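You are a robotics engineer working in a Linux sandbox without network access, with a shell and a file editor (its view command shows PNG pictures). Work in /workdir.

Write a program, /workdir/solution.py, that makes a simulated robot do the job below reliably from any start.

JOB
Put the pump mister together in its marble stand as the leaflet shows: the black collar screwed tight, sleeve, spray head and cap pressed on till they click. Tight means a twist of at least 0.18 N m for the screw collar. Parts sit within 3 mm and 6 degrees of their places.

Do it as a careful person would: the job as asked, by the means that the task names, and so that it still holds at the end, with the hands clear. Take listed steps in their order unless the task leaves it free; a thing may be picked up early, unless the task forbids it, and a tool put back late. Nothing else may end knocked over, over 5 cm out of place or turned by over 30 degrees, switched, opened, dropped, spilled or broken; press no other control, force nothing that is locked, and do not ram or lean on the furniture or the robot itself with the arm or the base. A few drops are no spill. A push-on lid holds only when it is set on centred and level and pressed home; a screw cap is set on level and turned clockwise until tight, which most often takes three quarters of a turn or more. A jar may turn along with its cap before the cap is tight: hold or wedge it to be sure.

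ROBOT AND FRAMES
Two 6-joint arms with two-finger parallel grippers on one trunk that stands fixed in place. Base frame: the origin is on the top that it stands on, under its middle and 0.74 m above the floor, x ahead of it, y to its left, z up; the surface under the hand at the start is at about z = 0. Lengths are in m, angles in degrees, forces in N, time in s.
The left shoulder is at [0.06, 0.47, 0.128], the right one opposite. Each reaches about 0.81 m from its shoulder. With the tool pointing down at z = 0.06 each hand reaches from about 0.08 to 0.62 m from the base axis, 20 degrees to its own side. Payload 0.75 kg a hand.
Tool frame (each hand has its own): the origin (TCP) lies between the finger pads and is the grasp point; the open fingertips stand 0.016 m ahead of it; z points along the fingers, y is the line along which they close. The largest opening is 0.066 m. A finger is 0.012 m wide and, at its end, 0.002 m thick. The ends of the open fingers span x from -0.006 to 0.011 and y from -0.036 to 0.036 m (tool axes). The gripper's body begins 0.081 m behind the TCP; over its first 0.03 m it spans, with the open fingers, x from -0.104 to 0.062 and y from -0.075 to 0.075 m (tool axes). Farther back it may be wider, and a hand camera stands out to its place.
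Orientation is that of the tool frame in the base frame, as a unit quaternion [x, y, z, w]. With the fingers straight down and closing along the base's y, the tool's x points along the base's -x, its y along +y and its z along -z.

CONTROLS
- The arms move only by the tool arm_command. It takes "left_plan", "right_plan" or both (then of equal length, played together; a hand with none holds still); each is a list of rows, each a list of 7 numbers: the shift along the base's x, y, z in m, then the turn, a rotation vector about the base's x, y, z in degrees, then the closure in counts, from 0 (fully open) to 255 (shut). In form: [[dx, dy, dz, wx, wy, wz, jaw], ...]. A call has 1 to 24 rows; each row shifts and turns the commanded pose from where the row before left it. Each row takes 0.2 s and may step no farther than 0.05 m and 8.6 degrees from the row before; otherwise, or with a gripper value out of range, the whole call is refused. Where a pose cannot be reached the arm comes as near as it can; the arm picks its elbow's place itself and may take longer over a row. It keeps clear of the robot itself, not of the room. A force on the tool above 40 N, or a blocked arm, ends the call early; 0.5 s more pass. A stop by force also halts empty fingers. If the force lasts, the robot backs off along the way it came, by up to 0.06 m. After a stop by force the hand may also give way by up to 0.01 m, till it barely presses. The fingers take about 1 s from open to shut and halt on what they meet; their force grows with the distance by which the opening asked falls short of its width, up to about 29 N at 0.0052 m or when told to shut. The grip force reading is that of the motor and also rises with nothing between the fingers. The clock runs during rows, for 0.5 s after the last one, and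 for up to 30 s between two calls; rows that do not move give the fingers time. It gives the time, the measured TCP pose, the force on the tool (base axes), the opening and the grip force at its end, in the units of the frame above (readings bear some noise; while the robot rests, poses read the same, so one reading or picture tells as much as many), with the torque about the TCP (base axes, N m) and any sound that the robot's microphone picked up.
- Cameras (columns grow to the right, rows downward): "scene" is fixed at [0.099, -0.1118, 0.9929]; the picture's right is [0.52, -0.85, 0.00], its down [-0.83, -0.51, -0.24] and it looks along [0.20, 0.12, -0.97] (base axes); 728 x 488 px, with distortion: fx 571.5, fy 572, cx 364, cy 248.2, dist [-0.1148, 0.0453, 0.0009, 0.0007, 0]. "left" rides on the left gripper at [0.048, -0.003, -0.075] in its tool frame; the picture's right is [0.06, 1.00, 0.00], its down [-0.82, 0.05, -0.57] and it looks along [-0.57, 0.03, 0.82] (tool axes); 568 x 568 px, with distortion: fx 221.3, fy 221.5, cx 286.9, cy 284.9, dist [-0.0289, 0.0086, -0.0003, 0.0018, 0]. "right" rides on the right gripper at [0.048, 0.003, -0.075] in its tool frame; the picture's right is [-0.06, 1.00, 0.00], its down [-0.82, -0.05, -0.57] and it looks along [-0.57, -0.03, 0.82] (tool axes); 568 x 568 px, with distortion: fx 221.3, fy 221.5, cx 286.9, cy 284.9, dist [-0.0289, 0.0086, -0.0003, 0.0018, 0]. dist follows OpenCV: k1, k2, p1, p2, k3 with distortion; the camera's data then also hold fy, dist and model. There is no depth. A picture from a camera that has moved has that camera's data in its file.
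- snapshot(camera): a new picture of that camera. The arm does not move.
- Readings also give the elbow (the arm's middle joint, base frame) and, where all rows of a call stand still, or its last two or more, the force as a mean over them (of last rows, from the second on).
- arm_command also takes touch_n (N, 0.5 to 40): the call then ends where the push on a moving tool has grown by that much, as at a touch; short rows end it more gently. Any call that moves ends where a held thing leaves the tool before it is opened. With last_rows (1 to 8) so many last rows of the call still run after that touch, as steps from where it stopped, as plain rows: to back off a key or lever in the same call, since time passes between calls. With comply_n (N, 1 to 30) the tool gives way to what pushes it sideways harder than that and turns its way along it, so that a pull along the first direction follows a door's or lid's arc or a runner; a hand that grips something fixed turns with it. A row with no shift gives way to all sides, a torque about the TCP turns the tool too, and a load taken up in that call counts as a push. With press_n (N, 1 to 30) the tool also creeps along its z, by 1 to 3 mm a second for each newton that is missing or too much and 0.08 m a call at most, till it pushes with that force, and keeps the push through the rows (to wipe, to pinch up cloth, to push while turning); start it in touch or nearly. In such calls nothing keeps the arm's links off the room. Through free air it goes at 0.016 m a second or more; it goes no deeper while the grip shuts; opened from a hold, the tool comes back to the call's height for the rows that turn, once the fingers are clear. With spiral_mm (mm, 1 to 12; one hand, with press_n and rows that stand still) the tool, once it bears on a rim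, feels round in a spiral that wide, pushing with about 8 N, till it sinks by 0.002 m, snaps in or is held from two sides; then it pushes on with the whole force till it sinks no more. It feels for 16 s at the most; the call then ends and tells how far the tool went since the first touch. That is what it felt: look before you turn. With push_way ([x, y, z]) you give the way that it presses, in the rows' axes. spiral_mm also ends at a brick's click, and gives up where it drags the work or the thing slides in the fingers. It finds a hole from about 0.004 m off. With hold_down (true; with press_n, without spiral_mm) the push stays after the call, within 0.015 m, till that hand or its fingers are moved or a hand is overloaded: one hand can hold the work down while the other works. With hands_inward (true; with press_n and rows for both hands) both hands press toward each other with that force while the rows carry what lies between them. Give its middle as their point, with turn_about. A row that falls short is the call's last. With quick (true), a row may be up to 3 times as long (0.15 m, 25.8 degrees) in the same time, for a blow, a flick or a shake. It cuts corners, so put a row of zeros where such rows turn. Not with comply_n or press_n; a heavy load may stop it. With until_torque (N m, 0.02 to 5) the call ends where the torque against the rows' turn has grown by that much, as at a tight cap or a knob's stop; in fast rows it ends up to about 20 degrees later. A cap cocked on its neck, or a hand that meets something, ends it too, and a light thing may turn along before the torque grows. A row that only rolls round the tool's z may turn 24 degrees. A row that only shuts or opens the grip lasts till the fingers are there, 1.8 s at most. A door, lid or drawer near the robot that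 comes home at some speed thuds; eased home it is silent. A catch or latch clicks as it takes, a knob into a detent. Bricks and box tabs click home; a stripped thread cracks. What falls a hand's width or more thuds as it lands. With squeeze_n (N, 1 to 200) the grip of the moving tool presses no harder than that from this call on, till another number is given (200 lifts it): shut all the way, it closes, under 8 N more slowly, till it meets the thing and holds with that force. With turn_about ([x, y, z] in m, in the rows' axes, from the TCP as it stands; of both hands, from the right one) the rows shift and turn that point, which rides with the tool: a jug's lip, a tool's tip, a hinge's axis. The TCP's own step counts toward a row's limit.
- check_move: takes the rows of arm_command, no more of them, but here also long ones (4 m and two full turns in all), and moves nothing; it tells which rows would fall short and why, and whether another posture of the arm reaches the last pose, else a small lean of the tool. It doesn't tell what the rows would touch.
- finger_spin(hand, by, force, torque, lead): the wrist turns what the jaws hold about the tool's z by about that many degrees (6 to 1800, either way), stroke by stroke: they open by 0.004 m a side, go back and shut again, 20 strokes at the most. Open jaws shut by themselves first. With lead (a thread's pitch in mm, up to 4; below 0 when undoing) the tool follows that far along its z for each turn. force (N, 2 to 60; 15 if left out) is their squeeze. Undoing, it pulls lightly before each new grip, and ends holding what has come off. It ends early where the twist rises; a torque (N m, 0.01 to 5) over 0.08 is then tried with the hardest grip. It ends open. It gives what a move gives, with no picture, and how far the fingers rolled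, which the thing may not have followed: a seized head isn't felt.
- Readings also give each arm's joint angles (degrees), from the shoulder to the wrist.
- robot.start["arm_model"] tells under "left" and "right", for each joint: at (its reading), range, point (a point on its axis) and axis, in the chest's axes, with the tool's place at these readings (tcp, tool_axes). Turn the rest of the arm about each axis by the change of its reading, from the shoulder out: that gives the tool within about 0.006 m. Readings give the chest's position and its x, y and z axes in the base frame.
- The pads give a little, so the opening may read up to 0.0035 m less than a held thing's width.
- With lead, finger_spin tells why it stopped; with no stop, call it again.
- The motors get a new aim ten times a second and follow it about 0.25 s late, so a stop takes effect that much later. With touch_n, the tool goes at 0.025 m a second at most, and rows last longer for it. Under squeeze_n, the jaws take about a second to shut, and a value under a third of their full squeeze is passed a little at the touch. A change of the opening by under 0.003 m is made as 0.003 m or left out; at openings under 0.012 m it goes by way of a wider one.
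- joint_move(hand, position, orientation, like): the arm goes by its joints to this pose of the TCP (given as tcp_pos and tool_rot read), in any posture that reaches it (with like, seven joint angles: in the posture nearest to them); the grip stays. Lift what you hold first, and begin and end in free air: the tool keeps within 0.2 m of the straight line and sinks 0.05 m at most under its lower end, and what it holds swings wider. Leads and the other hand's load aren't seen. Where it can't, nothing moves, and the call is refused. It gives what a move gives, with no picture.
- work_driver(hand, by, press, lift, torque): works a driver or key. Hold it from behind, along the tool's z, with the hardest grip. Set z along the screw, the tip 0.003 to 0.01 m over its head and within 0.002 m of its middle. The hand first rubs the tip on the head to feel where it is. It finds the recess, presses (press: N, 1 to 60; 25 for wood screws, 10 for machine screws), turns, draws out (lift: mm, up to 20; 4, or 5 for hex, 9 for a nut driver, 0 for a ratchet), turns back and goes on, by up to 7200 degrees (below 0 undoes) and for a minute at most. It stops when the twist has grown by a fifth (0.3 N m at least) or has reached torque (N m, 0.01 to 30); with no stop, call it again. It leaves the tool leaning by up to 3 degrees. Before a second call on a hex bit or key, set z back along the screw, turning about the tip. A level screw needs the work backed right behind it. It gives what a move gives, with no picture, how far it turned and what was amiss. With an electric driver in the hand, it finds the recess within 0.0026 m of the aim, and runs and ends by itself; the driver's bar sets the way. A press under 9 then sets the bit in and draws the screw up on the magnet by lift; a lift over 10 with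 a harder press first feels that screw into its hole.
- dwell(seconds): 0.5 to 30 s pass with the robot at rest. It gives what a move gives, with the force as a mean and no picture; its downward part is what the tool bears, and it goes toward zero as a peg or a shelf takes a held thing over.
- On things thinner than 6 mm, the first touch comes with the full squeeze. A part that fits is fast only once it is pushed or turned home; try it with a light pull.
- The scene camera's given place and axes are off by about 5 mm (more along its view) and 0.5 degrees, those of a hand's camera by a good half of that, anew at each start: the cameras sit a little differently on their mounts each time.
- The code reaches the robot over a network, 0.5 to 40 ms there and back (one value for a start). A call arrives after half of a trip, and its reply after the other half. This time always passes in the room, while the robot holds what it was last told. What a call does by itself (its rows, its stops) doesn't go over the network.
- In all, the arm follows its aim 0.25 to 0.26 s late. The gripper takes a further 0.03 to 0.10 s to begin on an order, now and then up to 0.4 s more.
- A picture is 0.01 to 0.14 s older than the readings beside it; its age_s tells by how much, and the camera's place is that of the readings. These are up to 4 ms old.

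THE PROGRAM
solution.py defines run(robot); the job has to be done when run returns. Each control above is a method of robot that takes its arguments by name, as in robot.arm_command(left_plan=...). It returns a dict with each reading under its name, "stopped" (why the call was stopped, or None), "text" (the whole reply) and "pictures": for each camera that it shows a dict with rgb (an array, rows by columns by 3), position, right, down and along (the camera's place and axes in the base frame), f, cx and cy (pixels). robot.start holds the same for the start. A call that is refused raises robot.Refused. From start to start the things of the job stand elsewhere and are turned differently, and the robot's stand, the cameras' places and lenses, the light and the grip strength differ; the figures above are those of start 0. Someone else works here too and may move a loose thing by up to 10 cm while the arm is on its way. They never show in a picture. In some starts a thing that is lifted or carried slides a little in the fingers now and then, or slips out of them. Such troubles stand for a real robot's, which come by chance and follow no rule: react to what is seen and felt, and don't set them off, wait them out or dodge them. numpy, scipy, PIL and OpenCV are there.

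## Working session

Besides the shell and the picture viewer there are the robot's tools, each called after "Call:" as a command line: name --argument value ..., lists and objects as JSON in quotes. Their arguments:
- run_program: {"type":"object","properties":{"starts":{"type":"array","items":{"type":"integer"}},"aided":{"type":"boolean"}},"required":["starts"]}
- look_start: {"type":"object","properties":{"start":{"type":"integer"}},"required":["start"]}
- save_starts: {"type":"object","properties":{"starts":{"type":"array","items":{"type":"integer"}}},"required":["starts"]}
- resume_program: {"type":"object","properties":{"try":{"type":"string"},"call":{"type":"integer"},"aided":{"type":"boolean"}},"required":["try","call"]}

Start 0 reads:
clock: 0.0
left_tcp_pos: [0.3186, 0.1521, 0.2351]
left_tool_rot: [0.003, 1.0, 0.006, -0.004]
left_ft_force: [-1.5, 0.1, -0.8]
left_ft_torque: [-0.01, 0.04, -0.01]
left_finger_gap: 0.0659
left_finger_force: 0.1
left_joint angles: [50.9, 10.6, 0.0, 75.0, 0.0, 95.3, 50.6]
left_elbow: [0.1319, 0.3818, 0.412]
right_tcp_pos: [0.3217, -0.1444, 0.2351]
right_tool_rot: [-0.003, 1.0, -0.006, -0.004]
right_ft_force: [0.2, -0.7, 0.6]
right_ft_torque: [-0.02, 0.05, -0.02]
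right_finger_gap: 0.0659
right_finger_force: 0.1
right_joint angles: [51.2, 12.2, 0.0, 72.7, 0.0, 96.0, 50.8]
right_elbow: [0.1361, -0.3749, 0.409]
chest position: [-0.0001, 0.0001, 0.1279]
chest axes: [[1.0, 0.0, 0.0], [0.0, 1.0, 0.0], [0.0, 0.0, 1.0]]
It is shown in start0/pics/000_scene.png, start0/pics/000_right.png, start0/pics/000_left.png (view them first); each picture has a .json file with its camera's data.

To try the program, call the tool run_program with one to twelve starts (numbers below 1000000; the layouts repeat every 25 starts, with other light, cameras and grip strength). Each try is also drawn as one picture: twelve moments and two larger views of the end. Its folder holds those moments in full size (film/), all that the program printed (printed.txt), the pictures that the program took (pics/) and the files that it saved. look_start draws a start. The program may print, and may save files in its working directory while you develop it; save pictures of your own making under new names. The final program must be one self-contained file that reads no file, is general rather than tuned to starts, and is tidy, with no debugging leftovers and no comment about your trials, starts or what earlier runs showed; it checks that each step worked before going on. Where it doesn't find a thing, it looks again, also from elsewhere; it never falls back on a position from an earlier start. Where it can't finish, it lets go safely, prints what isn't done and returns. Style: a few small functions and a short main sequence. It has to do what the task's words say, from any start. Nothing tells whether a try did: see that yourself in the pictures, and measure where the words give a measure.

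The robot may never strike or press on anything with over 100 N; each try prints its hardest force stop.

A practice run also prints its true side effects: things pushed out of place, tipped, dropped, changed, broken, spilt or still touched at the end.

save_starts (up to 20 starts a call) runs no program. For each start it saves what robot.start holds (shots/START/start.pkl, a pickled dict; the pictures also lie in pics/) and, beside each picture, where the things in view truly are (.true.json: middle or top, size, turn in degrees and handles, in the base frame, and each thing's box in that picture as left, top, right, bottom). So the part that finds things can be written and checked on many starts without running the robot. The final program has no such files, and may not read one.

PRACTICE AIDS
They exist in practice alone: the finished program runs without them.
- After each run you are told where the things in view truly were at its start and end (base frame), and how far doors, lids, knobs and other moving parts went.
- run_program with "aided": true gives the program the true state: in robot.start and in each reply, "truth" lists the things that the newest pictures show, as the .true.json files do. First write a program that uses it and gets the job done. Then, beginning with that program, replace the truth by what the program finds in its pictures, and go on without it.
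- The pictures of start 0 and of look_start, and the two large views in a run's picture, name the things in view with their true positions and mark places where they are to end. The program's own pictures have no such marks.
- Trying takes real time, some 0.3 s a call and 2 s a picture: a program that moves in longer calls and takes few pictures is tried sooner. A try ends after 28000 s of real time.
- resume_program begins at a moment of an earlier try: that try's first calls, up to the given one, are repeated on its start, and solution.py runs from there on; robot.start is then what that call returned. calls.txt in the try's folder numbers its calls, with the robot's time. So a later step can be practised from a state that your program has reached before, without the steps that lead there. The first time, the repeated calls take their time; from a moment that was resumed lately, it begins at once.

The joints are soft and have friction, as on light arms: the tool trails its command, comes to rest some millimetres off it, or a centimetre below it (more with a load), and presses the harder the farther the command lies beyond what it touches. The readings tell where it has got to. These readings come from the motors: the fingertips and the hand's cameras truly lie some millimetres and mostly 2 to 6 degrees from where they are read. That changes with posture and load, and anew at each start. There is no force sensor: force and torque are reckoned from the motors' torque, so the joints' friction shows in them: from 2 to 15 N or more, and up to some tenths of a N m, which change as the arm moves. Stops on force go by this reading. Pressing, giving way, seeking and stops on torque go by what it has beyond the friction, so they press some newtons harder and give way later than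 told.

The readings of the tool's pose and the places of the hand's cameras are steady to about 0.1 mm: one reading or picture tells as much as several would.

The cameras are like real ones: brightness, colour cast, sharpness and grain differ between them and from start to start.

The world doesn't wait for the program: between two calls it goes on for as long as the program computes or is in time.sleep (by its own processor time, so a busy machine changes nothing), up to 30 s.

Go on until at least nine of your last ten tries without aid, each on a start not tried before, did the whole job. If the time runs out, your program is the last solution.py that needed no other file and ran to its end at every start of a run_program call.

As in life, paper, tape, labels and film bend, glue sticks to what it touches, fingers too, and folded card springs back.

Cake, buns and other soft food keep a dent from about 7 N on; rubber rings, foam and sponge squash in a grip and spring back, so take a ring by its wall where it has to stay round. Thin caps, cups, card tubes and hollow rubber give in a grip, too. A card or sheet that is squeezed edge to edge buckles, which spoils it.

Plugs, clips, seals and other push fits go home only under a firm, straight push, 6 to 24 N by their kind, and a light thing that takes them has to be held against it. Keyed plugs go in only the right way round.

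```bash
cd /workdir; ls -laR . | head -50; for f in start0/pics/*.json; do echo $f; cat $f; echo; done; nproc; free -g; python3 -V; pip list 2>/dev/null
```

```text
.:
total 16
drwxr-xr-x  4 agent agent 4096 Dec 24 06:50 .
drwxr-xr-x 22 root  root  4096 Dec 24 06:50 ..
drwxr-xr-x  2 agent agent 4096 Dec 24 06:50 pics
drwxr-xr-x  3 agent agent 4096 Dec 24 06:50 start0

./pics:
total 8
drwxr-xr-x 2 agent agent 4096 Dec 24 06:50 .
drwxr-xr-x 4 agent agent 4096 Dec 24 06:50 ..

./start0:
total 12
drwxr-xr-x 3 agent agent 4096 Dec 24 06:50 .
drwxr-xr-x 4 agent agent 4096 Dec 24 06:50 ..
drwxr-xr-x 2 agent agent 4096 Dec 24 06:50 pics

./start0/pics:
total 1264
drwxr-xr-x 2 agent agent   4096 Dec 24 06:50 .
drwxr-xr-x 3 agent agent   4096 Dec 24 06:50 ..
-rw-r--r-- 1 agent agent    276 Jan  1  1970 000_left.json
-rw-r--r-- 1 agent agent 344556 Jan  1  1970 000_left.png
-rw-r--r-- 1 agent agent    279 Jan  1  1970 000_right.json
-rw-r--r-- 1 agent agent 435523 Jan  1  1970 000_right.png
-rw-r--r-- 1 agent agent    276 Jan  1  1970 000_scene.json
-rw-r--r-- 1 agent agent 484136 Jan  1  1970 000_scene.png
start0/pics/000_left.json
{"position": [0.2711, 0.1492, 0.3111], "right": [-0.0544, 0.9984, 0.0135], "down": [0.8218, 0.0371, 0.5686], "along": [0.5672, 0.042, -0.8225], "f": 221.3, "cx": 286.9, "cy": 284.9, "fy": 221.5, "dist": [-0.0289, 0.0086, -0.0003, 0.0018, 0], "model": "radial", "age_s": 0.095}
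start0/pics/000_right.json
{"position": [0.2751, -0.1418, 0.3107], "right": [0.055, 0.9985, -0.0116], "down": [0.8219, -0.0387, 0.5684], "along": [0.5671, -0.0408, -0.8227], "f": 221.3, "cx": 286.9, "cy": 284.9, "fy": 221.5, "dist": [-0.0289, 0.0086, -0.0003, 0.0018, 0], "model": "radial", "age_s": 0.099}
start0/pics/000_scene.json
{"position": [0.099, -0.1118, 0.9929], "right": [0.5228, -0.8525, 0.0], "down": [-0.8279, -0.5077, -0.2383], "along": [0.2032, 0.1246, -0.9712], "f": 571.5, "cx": 364.0, "cy": 248.2, "fy": 572.0, "dist": [-0.1148, 0.0453, 0.0009, 0.0007, 0], "model": "radial", "age_s": 0.108}
2
               total        used        free      shared  buff/cache   available
Mem:               3           0           3           0           0           3
Swap:              0           0           0
Python 3.13.15
```

View /workdir/start0/pics/000_scene.png

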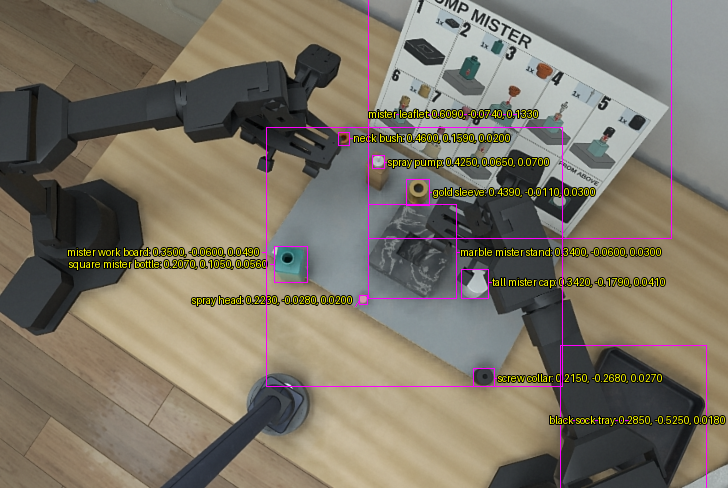

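View /workdir/start0/pics/000_right.png

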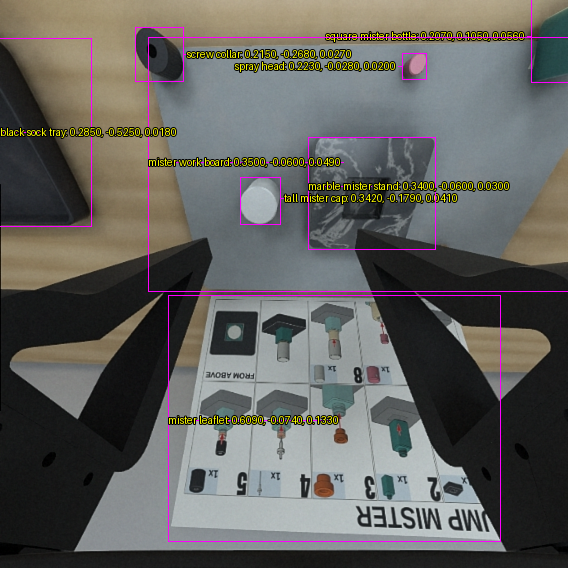

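View /workdir/start0/pics/000_left.png

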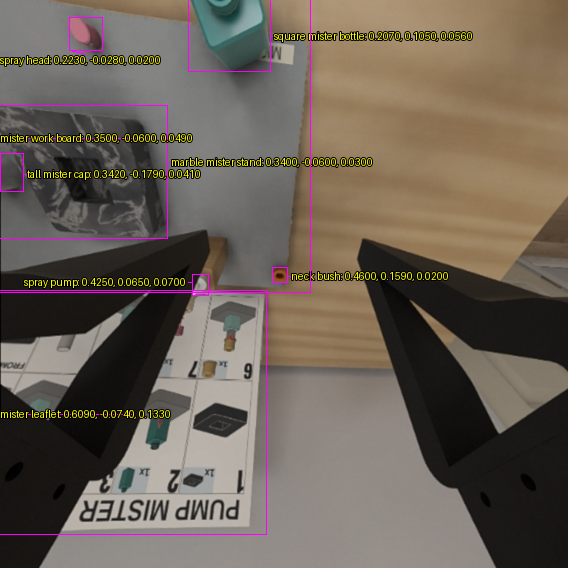

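Call:
save_starts --starts '[0,1,2,3,4,5,6,7,8,9,10,11,12,13,14,15,16,17,18,19]'

```text
shots/0: start.pkl, pics/000_scene.true.json, pics/000_right.true.json, pics/000_left.true.json
shots/1: start.pkl, pics/000_scene.true.json, pics/000_right.true.json, pics/000_left.true.json
shots/2: start.pkl, pics/000_scene.true.json, pics/000_right.true.json, pics/000_left.true.json
shots/3: start.pkl, pics/000_scene.true.json, pics/000_right.true.json, pics/000_left.true.json
shots/4: start.pkl, pics/000_scene.true.json, pics/000_right.true.json, pics/000_left.true.json
shots/5: start.pkl, pics/000_scene.true.json, pics/000_right.true.json, pics/000_left.true.json
shots/6: start.pkl, pics/000_scene.true.json, pics/000_right.true.json, pics/000_left.true.json
shots/7: start.pkl, pics/000_scene.true.json, pics/000_right.true.json, pics/000_left.true.json
shots/8: start.pkl, pics/000_scene.true.json, pics/000_right.true.json, pics/000_left.true.json
shots/9: start.pkl, pics/000_scene.true.json, pics/000_right.true.json, pics/000_left.true.json
shots/10: start.pkl, pics/000_scene.true.json, pics/000_right.true.json, pics/000_left.true.json
shots/11: start.pkl, pics/000_scene.true.json, pics/000_right.true.json, pics/000_left.true.json
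shots/12: start.pkl, pics/000_scene.true.json, pics/000_right.true.json, pics/000_left.true.json
shots/13: start.pkl, pics/000_scene.true.json, pics/000_right.true.json, pics/000_left.true.json
shots/14: start.pkl, pics/000_scene.true.json, pics/000_right.true.json, pics/000_left.true.json
shots/15: start.pkl, pics/000_scene.true.json, pics/000_right.true.json, pics/000_left.true.json
shots/16: start.pkl, pics/000_scene.true.json, pics/000_right.true.json, pics/000_left.true.json
shots/17: start.pkl, pics/000_scene.true.json, pics/000_right.true.json, pics/000_left.true.json
shots/18: start.pkl, pics/000_scene.true.json, pics/000_right.true.json, pics/000_left.true.json
shots/19: start.pkl, pics/000_scene.true.json, pics/000_right.true.json, pics/000_left.true.json
```

```bash
cd /workdir; python3 -c "
import numpy, scipy, PIL, cv2
print(numpy.__version__, scipy.__version__, PIL.__version__, cv2.__version__)"; python3 -c "import matplotlib" ; python3 -c "import torch"; python3 -c "import sklearn"; python3 -c "import numba"; which gcc g++; ls shots shots/0 shots/0/*
```

```text
2.3.5 1.16.1 12.3.0 4.12.0
shots/0/start.pkl

shots:
0
1
10
11
12
13
14
15
16
17
18
19
2
3
4
5
6
7
8
9

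shots/0:
pics
start.pkl

shots/0/pics:
000_left.json
000_left.png
000_left.true.json
000_right.json
000_right.png
000_right.true.json
000_scene.json
000_scene.png
000_scene.true.jsonTraceback (most recent call last):
  File "<string>", line 1, in <module>
    import matplotlib
ModuleNotFoundError: No module named 'matplotlib'
Traceback (most recent call last):
  File "<string>", line 1, in <module>
    import torch
ModuleNotFoundError: No module named 'torch'
Traceback (most recent call last):
  File "<string>", line 1, in <module>
    import sklearn
ModuleNotFoundError: No module named 'sklearn'
Traceback (most recent call last):
  File "<string>", line 1, in <module>
    import numba
ModuleNotFoundError: No module named 'numba'
which: no gcc in (/usr/local/sbin:/usr/local/bin:/usr/sbin:/usr/bin:/sbin:/bin)
which: no g++ in (/usr/local/sbin:/usr/local/bin:/usr/sbin:/usr/bin:/sbin:/bin)
```

```bash
cd /workdir; cat shots/0/pics/000_scene.true.json; echo; cat shots/1/pics/000_scene.true.json; echo; python3 -c "
import pickle
s=pickle.load(open('shots/0/start.pkl','rb'))
for k,v in s.items():
    if k=='pictures':
        for c,p in v.items(): print(c,{a:(b if a!='rgb' else b.shape) for a,b in p.items()})
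    else: print(k,':',v)
"
```

```text
{"time_s": 0.0, "things": [{"name": "square mister bottle", "centre": [0.207, 0.105, 0.056], "size": [0.044, 0.044, 0.087], "yaw": -157.0, "tilt": 0, "foot_top_z": [0.012, 0.099], "box": [274, 246, 307, 282]}, {"name": "neck bush", "centre": [0.46, 0.159, 0.02], "size": [0.023, 0.023, 0.016], "yaw": 52.0, "tilt": 0, "foot_top_z": [0.012, 0.028], "box": [338, 132, 349, 145]}, {"name": "spray pump", "centre": [0.425, 0.065, 0.07], "size": [0.02, 0.02, 0.104], "yaw": 90.0, "tilt": 0, "foot_top_z": [0.018, 0.122], "box": [372, 155, 384, 168]}, {"name": "screw collar", "centre": [0.215, -0.268, 0.027], "size": [0.029, 0.029, 0.03], "yaw": 134.0, "tilt": 0, "foot_top_z": [0.012, 0.042], "box": [473, 368, 494, 386]}, {"name": "gold sleeve", "centre": [0.439, -0.011, 0.03], "size": [0.04, 0.04, 0.036], "yaw": -76.0, "tilt": 0, "foot_top_z": [0.012, 0.048], "box": [406, 179, 429, 205]}, {"name": "spray head", "centre": [0.223, -0.028, 0.02], "size": [0.015, 0.015, 0.016], "yaw": 119.0, "tilt": 0, "foot_top_z": [0.012, 0.028], "box": [359, 295, 367, 304]}, {"name": "tall mister cap", "centre": [0.342, -0.179, 0.041], "size": [0.04, 0.04, 0.057], "yaw": 119.0, "tilt": 0, "foot_top_z": [0.012, 0.069], "box": [461, 269, 488, 298]}, {"name": "marble mister stand", "centre": [0.34, -0.06, 0.03], "size": [0.12, 0.12, 0.036], "yaw": -90.0, "tilt": 0, "foot_top_z": [0.012, 0.048], "box": [368, 204, 456, 298]}, {"name": "mister work board", "centre": [0.35, -0.06, 0.049], "size": [0.46, 0.29, 0.098], "yaw": -90.0, "tilt": 0, "foot_top_z": [0.0, 0.098], "box": [266, 127, 562, 386]}, {"name": "mister leaflet", "centre": [0.609, -0.074, 0.133], "size": [0.42, 0.193, 0.265], "yaw": -90.0, "tilt": 0, "foot_top_z": [0.0, 0.265], "box": [368, -11, 671, 238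]}, {"name": "black sock tray", "centre": [0.285, -0.525, 0.018], "size": [0.19, 0.18, 0.035], "yaw": -90.0, "tilt": 0, "foot_top_z": [0.0, 0.035], "box": [560, 345, 706, 491]}]}
{"time_s": 0.0, "things": [{"name": "square mister bottle", "centre": [0.214, 0.062, 0.056], "size": [0.044, 0.044, 0.087], "yaw": -13.0, "tilt": 0, "foot_top_z": [0.012, 0.099], "box": [317, 349, 363, 424]}, {"name": "neck bush", "centre": [0.482, 0.107, 0.02], "size": [0.023, 0.023, 0.016], "yaw": 78.0, "tilt": 0, "foot_top_z": [0.012, 0.028], "box": [182, 339, 198, 354]}, {"name": "spray pump", "centre": [0.425, 0.065, 0.07], "size": [0.02, 0.02, 0.104], "yaw": 90.0, "tilt": 0, "foot_top_z": [0.018, 0.122], "box": [223, 288, 238, 307]}, {"name": "screw collar", "centre": [0.228, -0.25, 0.027], "size": [0.029, 0.029, 0.03], "yaw": 67.0, "tilt": 0, "foot_top_z": [0.012, 0.042], "box": [451, 297, 469, 321]}, {"name": "gold sleeve", "centre": [0.448, -0.108, 0.03], "size": [0.04, 0.04, 0.036], "yaw": 97.0, "tilt": 0, "foot_top_z": [0.012, 0.048], "box": [295, 285, 316, 311]}, {"name": "spray head", "centre": [0.215, -0.029, 0.02], "size": [0.015, 0.015, 0.016], "yaw": 151.0, "tilt": 0, "foot_top_z": [0.012, 0.028], "box": [379, 366, 390, 382]}, {"name": "tall mister cap", "centre": [0.47, -0.036, 0.041], "size": [0.04, 0.04, 0.057], "yaw": -106.0, "tilt": 0, "foot_top_z": [0.012, 0.069], "box": [252, 284, 279, 325]}, {"name": "marble mister stand", "centre": [0.34, -0.06, 0.03], "size": [0.12, 0.12, 0.036], "yaw": -90.0, "tilt": 0, "foot_top_z": [0.012, 0.048], "box": [280, 296, 386, 361]}, {"name": "mister work board", "centre": [0.35, -0.06, 0.049], "size": [0.46, 0.29, 0.098], "yaw": -90.0, "tilt": 0, "foot_top_z": [0.0, 0.098], "box": [153, 268, 481, 462]}, {"name": "mister leaflet", "centre":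 [0.61, -0.06, 0.133], "size": [0.42, 0.193, 0.265], "yaw": -90.0, "tilt": 0, "foot_top_z": [0.0, 0.265], "box": [127, 147, 342, 363]}]}
stopped : None
text : clock: 0.0
left_tcp_pos: [0.3186, 0.1521, 0.2351]
left_tool_rot: [0.003, 1.0, 0.006, -0.004]
left_ft_force: [-1.5, 0.1, -0.8]
left_ft_torque: [-0.01, 0.04, -0.01]
left_finger_gap: 0.0659
left_finger_force: 0.1
left_joint angles: [50.9, 10.6, 0.0, 75.0, 0.0, 95.3, 50.6]
left_elbow: [0.1319, 0.3818, 0.412]
right_tcp_pos: [0.3217, -0.1444, 0.2351]
right_tool_rot: [-0.003, 1.0, -0.006, -0.004]
right_ft_force: [0.2, -0.7, 0.6]
right_ft_torque: [-0.02, 0.05, -0.02]
right_finger_gap: 0.0659
right_finger_force: 0.1
right_joint angles: [51.2, 12.2, 0.0, 72.7, 0.0, 96.0, 50.8]
right_elbow: [0.1361, -0.3749, 0.409]
chest position: [-0.0001, 0.0001, 0.1279]
chest axes: [[1.0, 0.0, 0.0], [0.0, 1.0, 0.0], [0.0, 0.0, 1.0]]
clock : 0.0
left_tcp_pos : [0.3186, 0.1521, 0.2351]
left_tool_rot : [0.003, 1.0, 0.006, -0.004]
left_ft_force : [-1.5, 0.1, -0.8]
left_ft_torque : [-0.01, 0.04, -0.01]
left_finger_gap : 0.0659
left_finger_force : 0.1
left_joint angles : [50.9, 10.6, 0.0, 75.0, 0.0, 95.3, 50.6]
left_elbow : [0.1319, 0.3818, 0.412]
right_tcp_pos : [0.3217, -0.1444, 0.2351]
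right_tool_rot : [-0.003, 1.0, -0.006, -0.004]
right_ft_force : [0.2, -0.7, 0.6]
right_ft_torque : [-0.02, 0.05, -0.02]
right_finger_gap : 0.0659
right_finger_force : 0.1
right_joint angles : [51.2, 12.2, 0.0, 72.7, 0.0, 96.0, 50.8]
right_elbow : [0.1361, -0.3749, 0.409]
chest position : [-0.0001, 0.0001, 0.1279]
chest axes : [[1.0, 0.0, 0.0], [0.0, 1.0, 0.0], [0.0, 0.0, 1.0]]
scene {'position': array([ 0.099 , -0.1118,  0.9929]), 'right': array([ 0.5228, -0.8525,  0.    ]), 'down': array([-0.8279, -0.5077, -0.2383]), 'along': array([ 0.2032,  0.1246, -0.9712]), 'f': 571.5, 'cx': 364.0, 'cy': 248.2, 'fy': 572.0, 'dist': array([-0.1148,  0.0453,  0.0009,  0.0007,  0.    ]), 'model': 'radial', 'age_s': 0.108, 'rgb': (488, 728, 3)}
right {'position': array([ 0.2751, -0.1418,  0.3107]), 'right': array([ 0.055 ,  0.9985, -0.0116]), 'down': array([ 0.8219, -0.0387,  0.5684]), 'along': array([ 0.5671, -0.0408, -0.8227]), 'f': 221.3, 'cx': 286.9, 'cy': 284.9, 'fy': 221.5, 'dist': array([-0.0289,  0.0086, -0.0003,  0.0018,  0.    ]), 'model': 'radial', 'age_s': 0.099, 'rgb': (568, 568, 3)}
left {'position': array([0.2711, 0.1492, 0.3111]), 'right': array([-0.0544,  0.9984,  0.0135]), 'down': array([0.8218, 0.0371, 0.5686]), 'along': array([ 0.5672,  0.042 , -0.8225]), 'f': 221.3, 'cx': 286.9, 'cy': 284.9, 'fy': 221.5, 'dist': array([-0.0289,  0.0086, -0.0003,  0.0018,  0.    ]), 'model': 'radial', 'age_s': 0.095, 'rgb': (568, 568, 3)}
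arm_model : {'left': {'at': [50.87, 10.58, 0.0, 75.04, 0.02, 95.27, 50.56], 'range': [[-175.0, 175.0], [-104.0, 70.0], [0.0, 0.0], [2.0, 178.0], [-175.0, 175.0], [-105.0, 126.0], [-175.0, 175.0]], 'point': [[0.06, 0.47, -0.048], [0.06, 0.47, 0.0], [0.06, 0.47, 0.0], [0.1317, 0.3819, 0.284], [0.2575, 0.2272, 0.2993], [0.3205, 0.1498, 0.3069], [0.3194, 0.1511, 0.2022]], 'axis': [[0.0, 0.0, -1.0], [0.7757, 0.6311, 0.0], [0.0, 0.0, 0.0], [0.7757, 0.6311, 0.0], [-0.6292, 0.7734, -0.0764], [0.7757, 0.6311, -0.0003], [0.0101, -0.0119, 0.9999]], 'slides': [False, False, False, False, False, False, False], 'tcp': [0.3185, 0.1522, 0.1072], 'tool_axes': [[-0.9999, 0.0045, 0.0093], [0.0047, 0.9999, 0.0118], [-0.0093, 0.0119, -0.9999]]}, 'right': {'at': [51.22, 12.24, 0.0, 72.72, 0.02, 95.95, 50.85], 'range': [[-175.0, 175.0], [-104.0, 70.0], [0.0, 0.0], [2.0, 178.0], [-175.0, 175.0], [-105.0, 126.0], [-175.0, 175.0]], 'point': [[0.06, -0.47, -0.048], [0.06, -0.47, 0.0], [0.06, -0.47, 0.0], [0.1363, -0.375, 0.2806], [0.2611, -0.2197, 0.2981], [0.3235, -0.1421, 0.3069], [0.3224, -0.1434, 0.2022]], 'axis': [[0.0, 0.0, 1.0], [-0.7795, 0.6264, 0.0], [0.0, 0.0, 0.0], [-0.7795, 0.6264, 0.0], [0.624, 0.7765, 0.0878], [-0.7795, 0.6264, 0.0003], [-0.0103, -0.0123, -0.9999]], 'slides': [False, False, False, False, False, False, False], 'tcp': [0.3215, -0.1445, 0.1072], 'tool_axes': [[-0.9999, -0.0056, 0.0096], [-0.0057, 0.9999, -0.0122], [-0.0095, -0.0123, -0.9999]]}}
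```

```bash
cd /workdir; mkdir -p v; python3 -c "
from PIL import Image
for g in range(5):
    W=Image.new('RGB',(728*2,488*2))
    for i in range(4):
        W.paste(Image.open(f'shots/{g*4+i}/pics/000_scene.png'),((i%2)*728,(i//2)*488))
    W.save(f'v/scenes{g}.png')
"
```

```text
(no output)
```

View /workdir/v/scenes0.png

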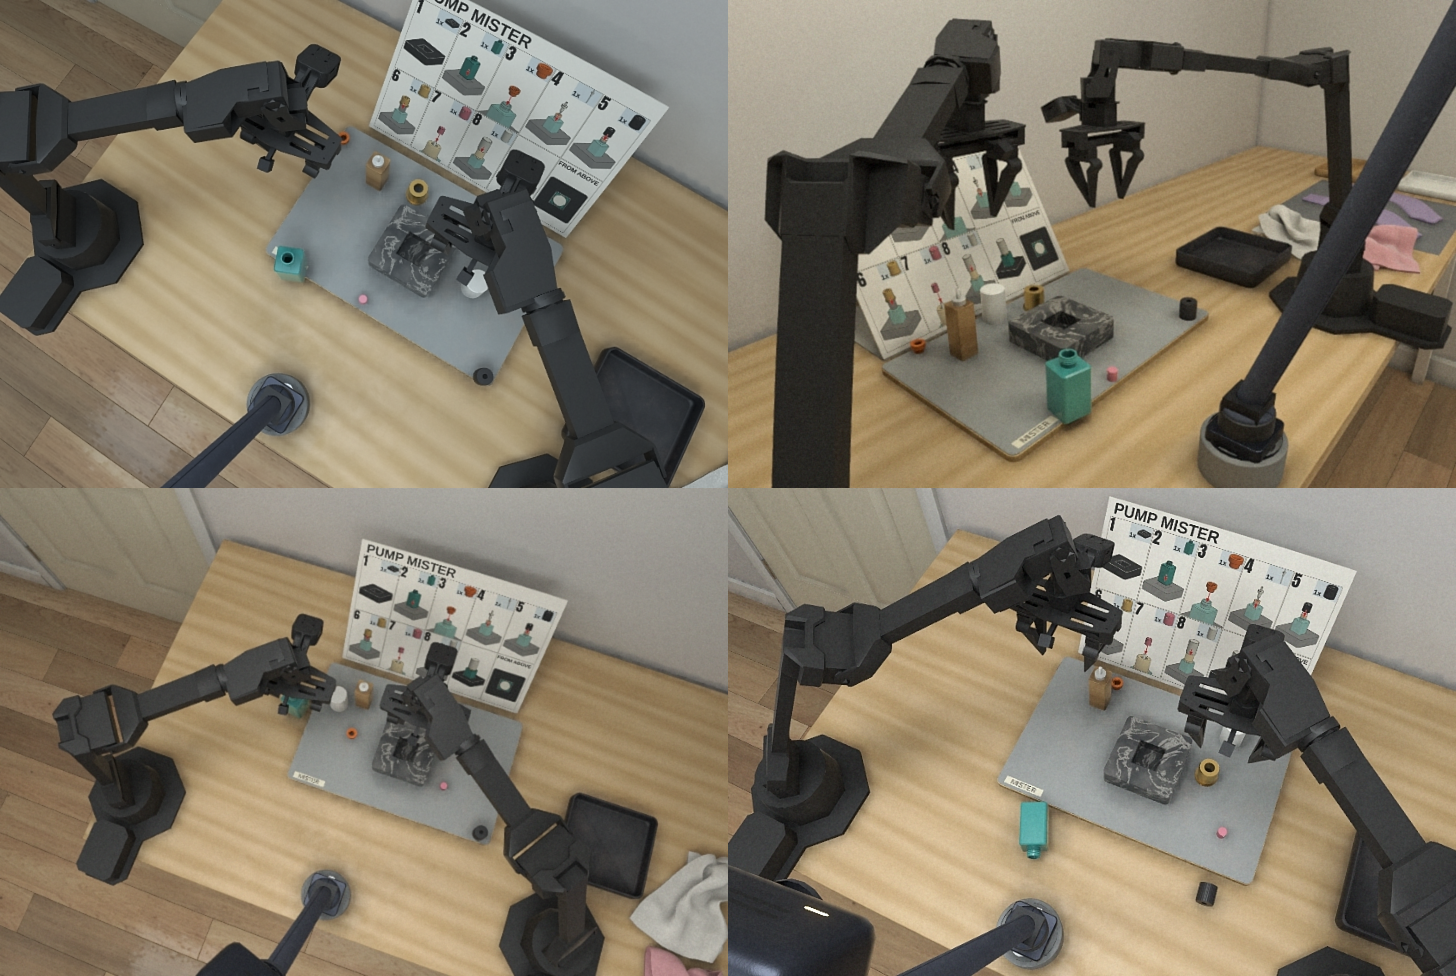

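View /workdir/v/scenes1.png

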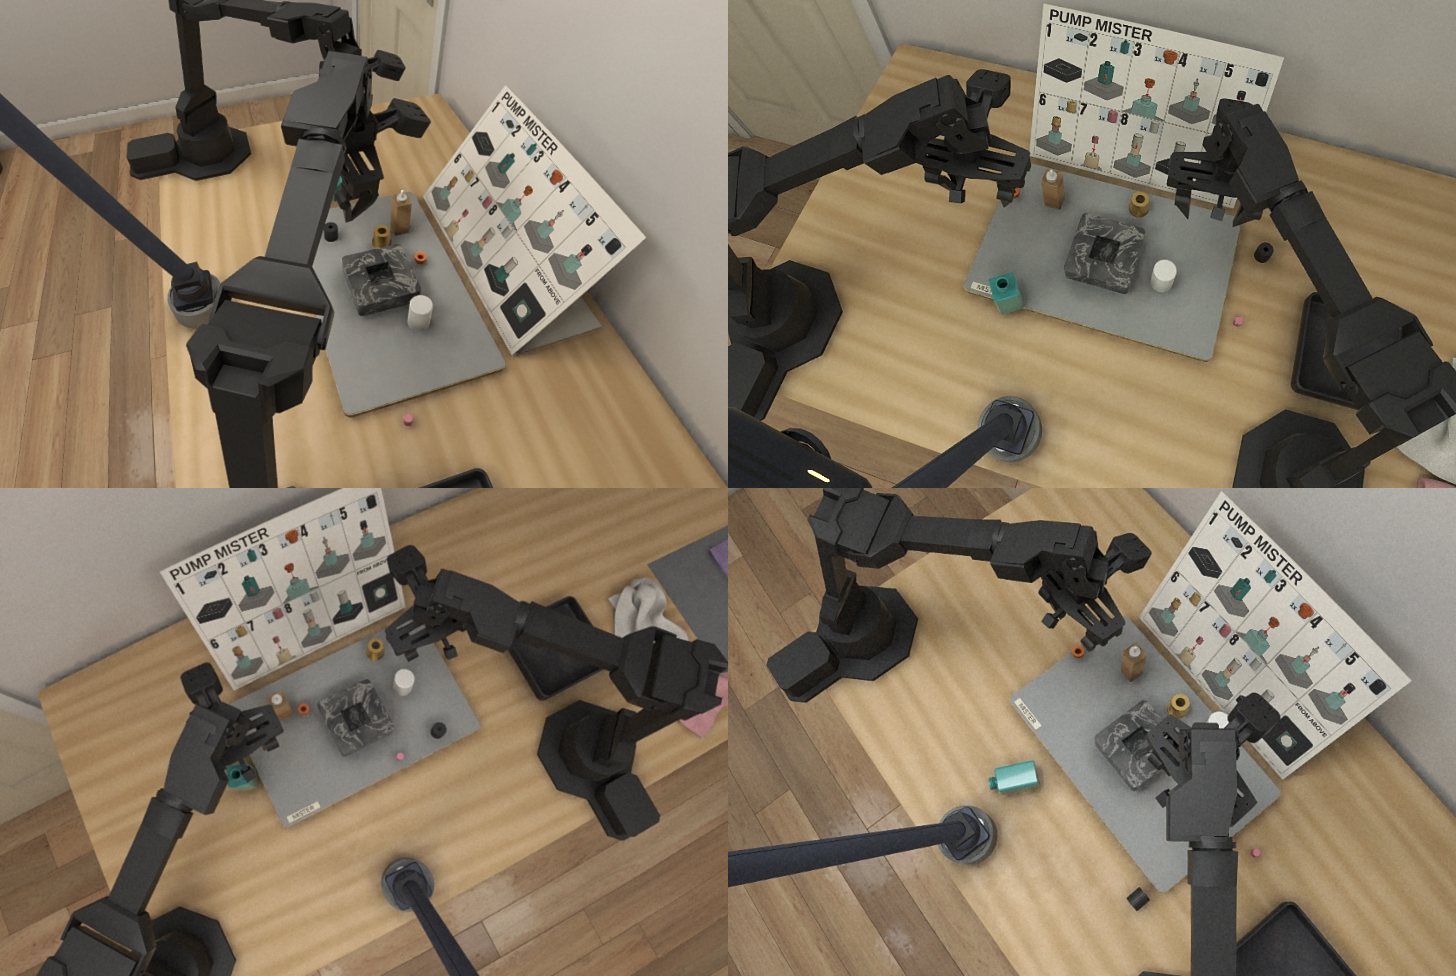

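View /workdir/v/scenes2.png

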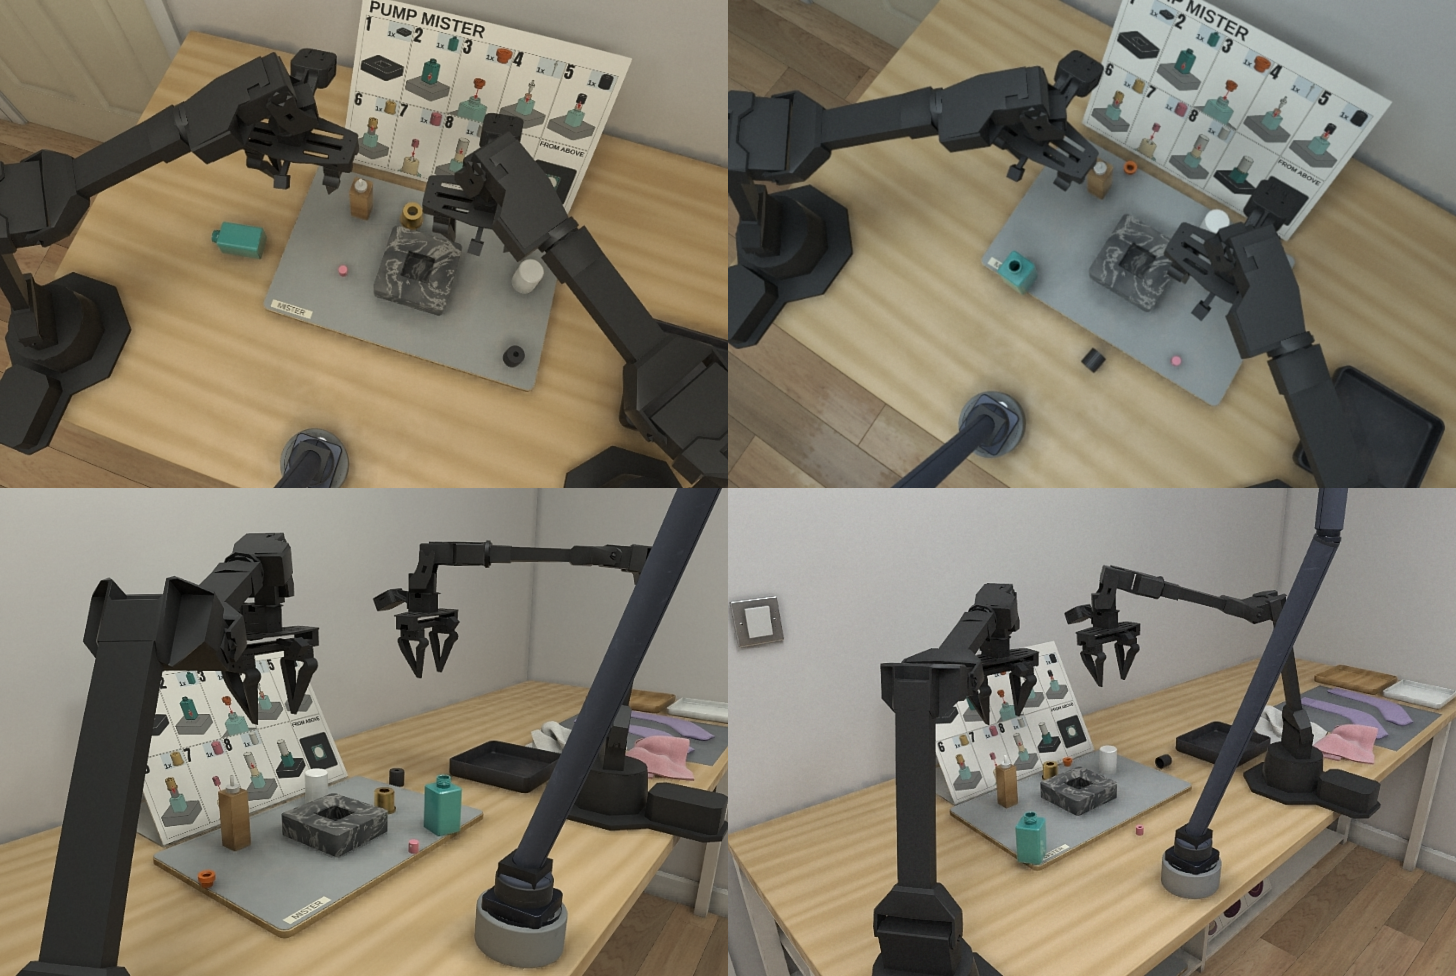

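Call:
save_starts --starts '[20,21,22,23,24,25,26,27,28,29,30,31,32,33,34,35,36,37,38,39]'

```text
shots/20: start.pkl, pics/000_scene.true.json, pics/000_right.true.json, pics/000_left.true.json
shots/21: start.pkl, pics/000_scene.true.json, pics/000_right.true.json, pics/000_left.true.json
shots/22: start.pkl, pics/000_scene.true.json, pics/000_right.true.json, pics/000_left.true.json
shots/23: start.pkl, pics/000_scene.true.json, pics/000_right.true.json, pics/000_left.true.json
shots/24: start.pkl, pics/000_scene.true.json, pics/000_right.true.json, pics/000_left.true.json
shots/25: start.pkl, pics/000_scene.true.json, pics/000_right.true.json, pics/000_left.true.json
shots/26: start.pkl, pics/000_scene.true.json, pics/000_right.true.json, pics/000_left.true.json
shots/27: start.pkl, pics/000_scene.true.json, pics/000_right.true.json, pics/000_left.true.json
shots/28: start.pkl, pics/000_scene.true.json, pics/000_right.true.json, pics/000_left.true.json
shots/29: start.pkl, pics/000_scene.true.json, pics/000_right.true.json, pics/000_left.true.json
shots/30: start.pkl, pics/000_scene.true.json, pics/000_right.true.json, pics/000_left.true.json
shots/31: start.pkl, pics/000_scene.true.json, pics/000_right.true.json, pics/000_left.true.json
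shots/32: start.pkl, pics/000_scene.true.json, pics/000_right.true.json, pics/000_left.true.json
shots/33: start.pkl, pics/000_scene.true.json, pics/000_right.true.json, pics/000_left.true.json
shots/34: start.pkl, pics/000_scene.true.json, pics/000_right.true.json, pics/000_left.true.json
shots/35: start.pkl, pics/000_scene.true.json, pics/000_right.true.json, pics/000_left.true.json
shots/36: start.pkl, pics/000_scene.true.json, pics/000_right.true.json, pics/000_left.true.json
shots/37: start.pkl, pics/000_scene.true.json, pics/000_right.true.json, pics/000_left.true.json
shots/38: start.pkl, pics/000_scene.true.json, pics/000_right.true.json, pics/000_left.true.json
shots/39: start.pkl, pics/000_scene.true.json, pics/000_right.true.json, pics/000_left.true.json
```

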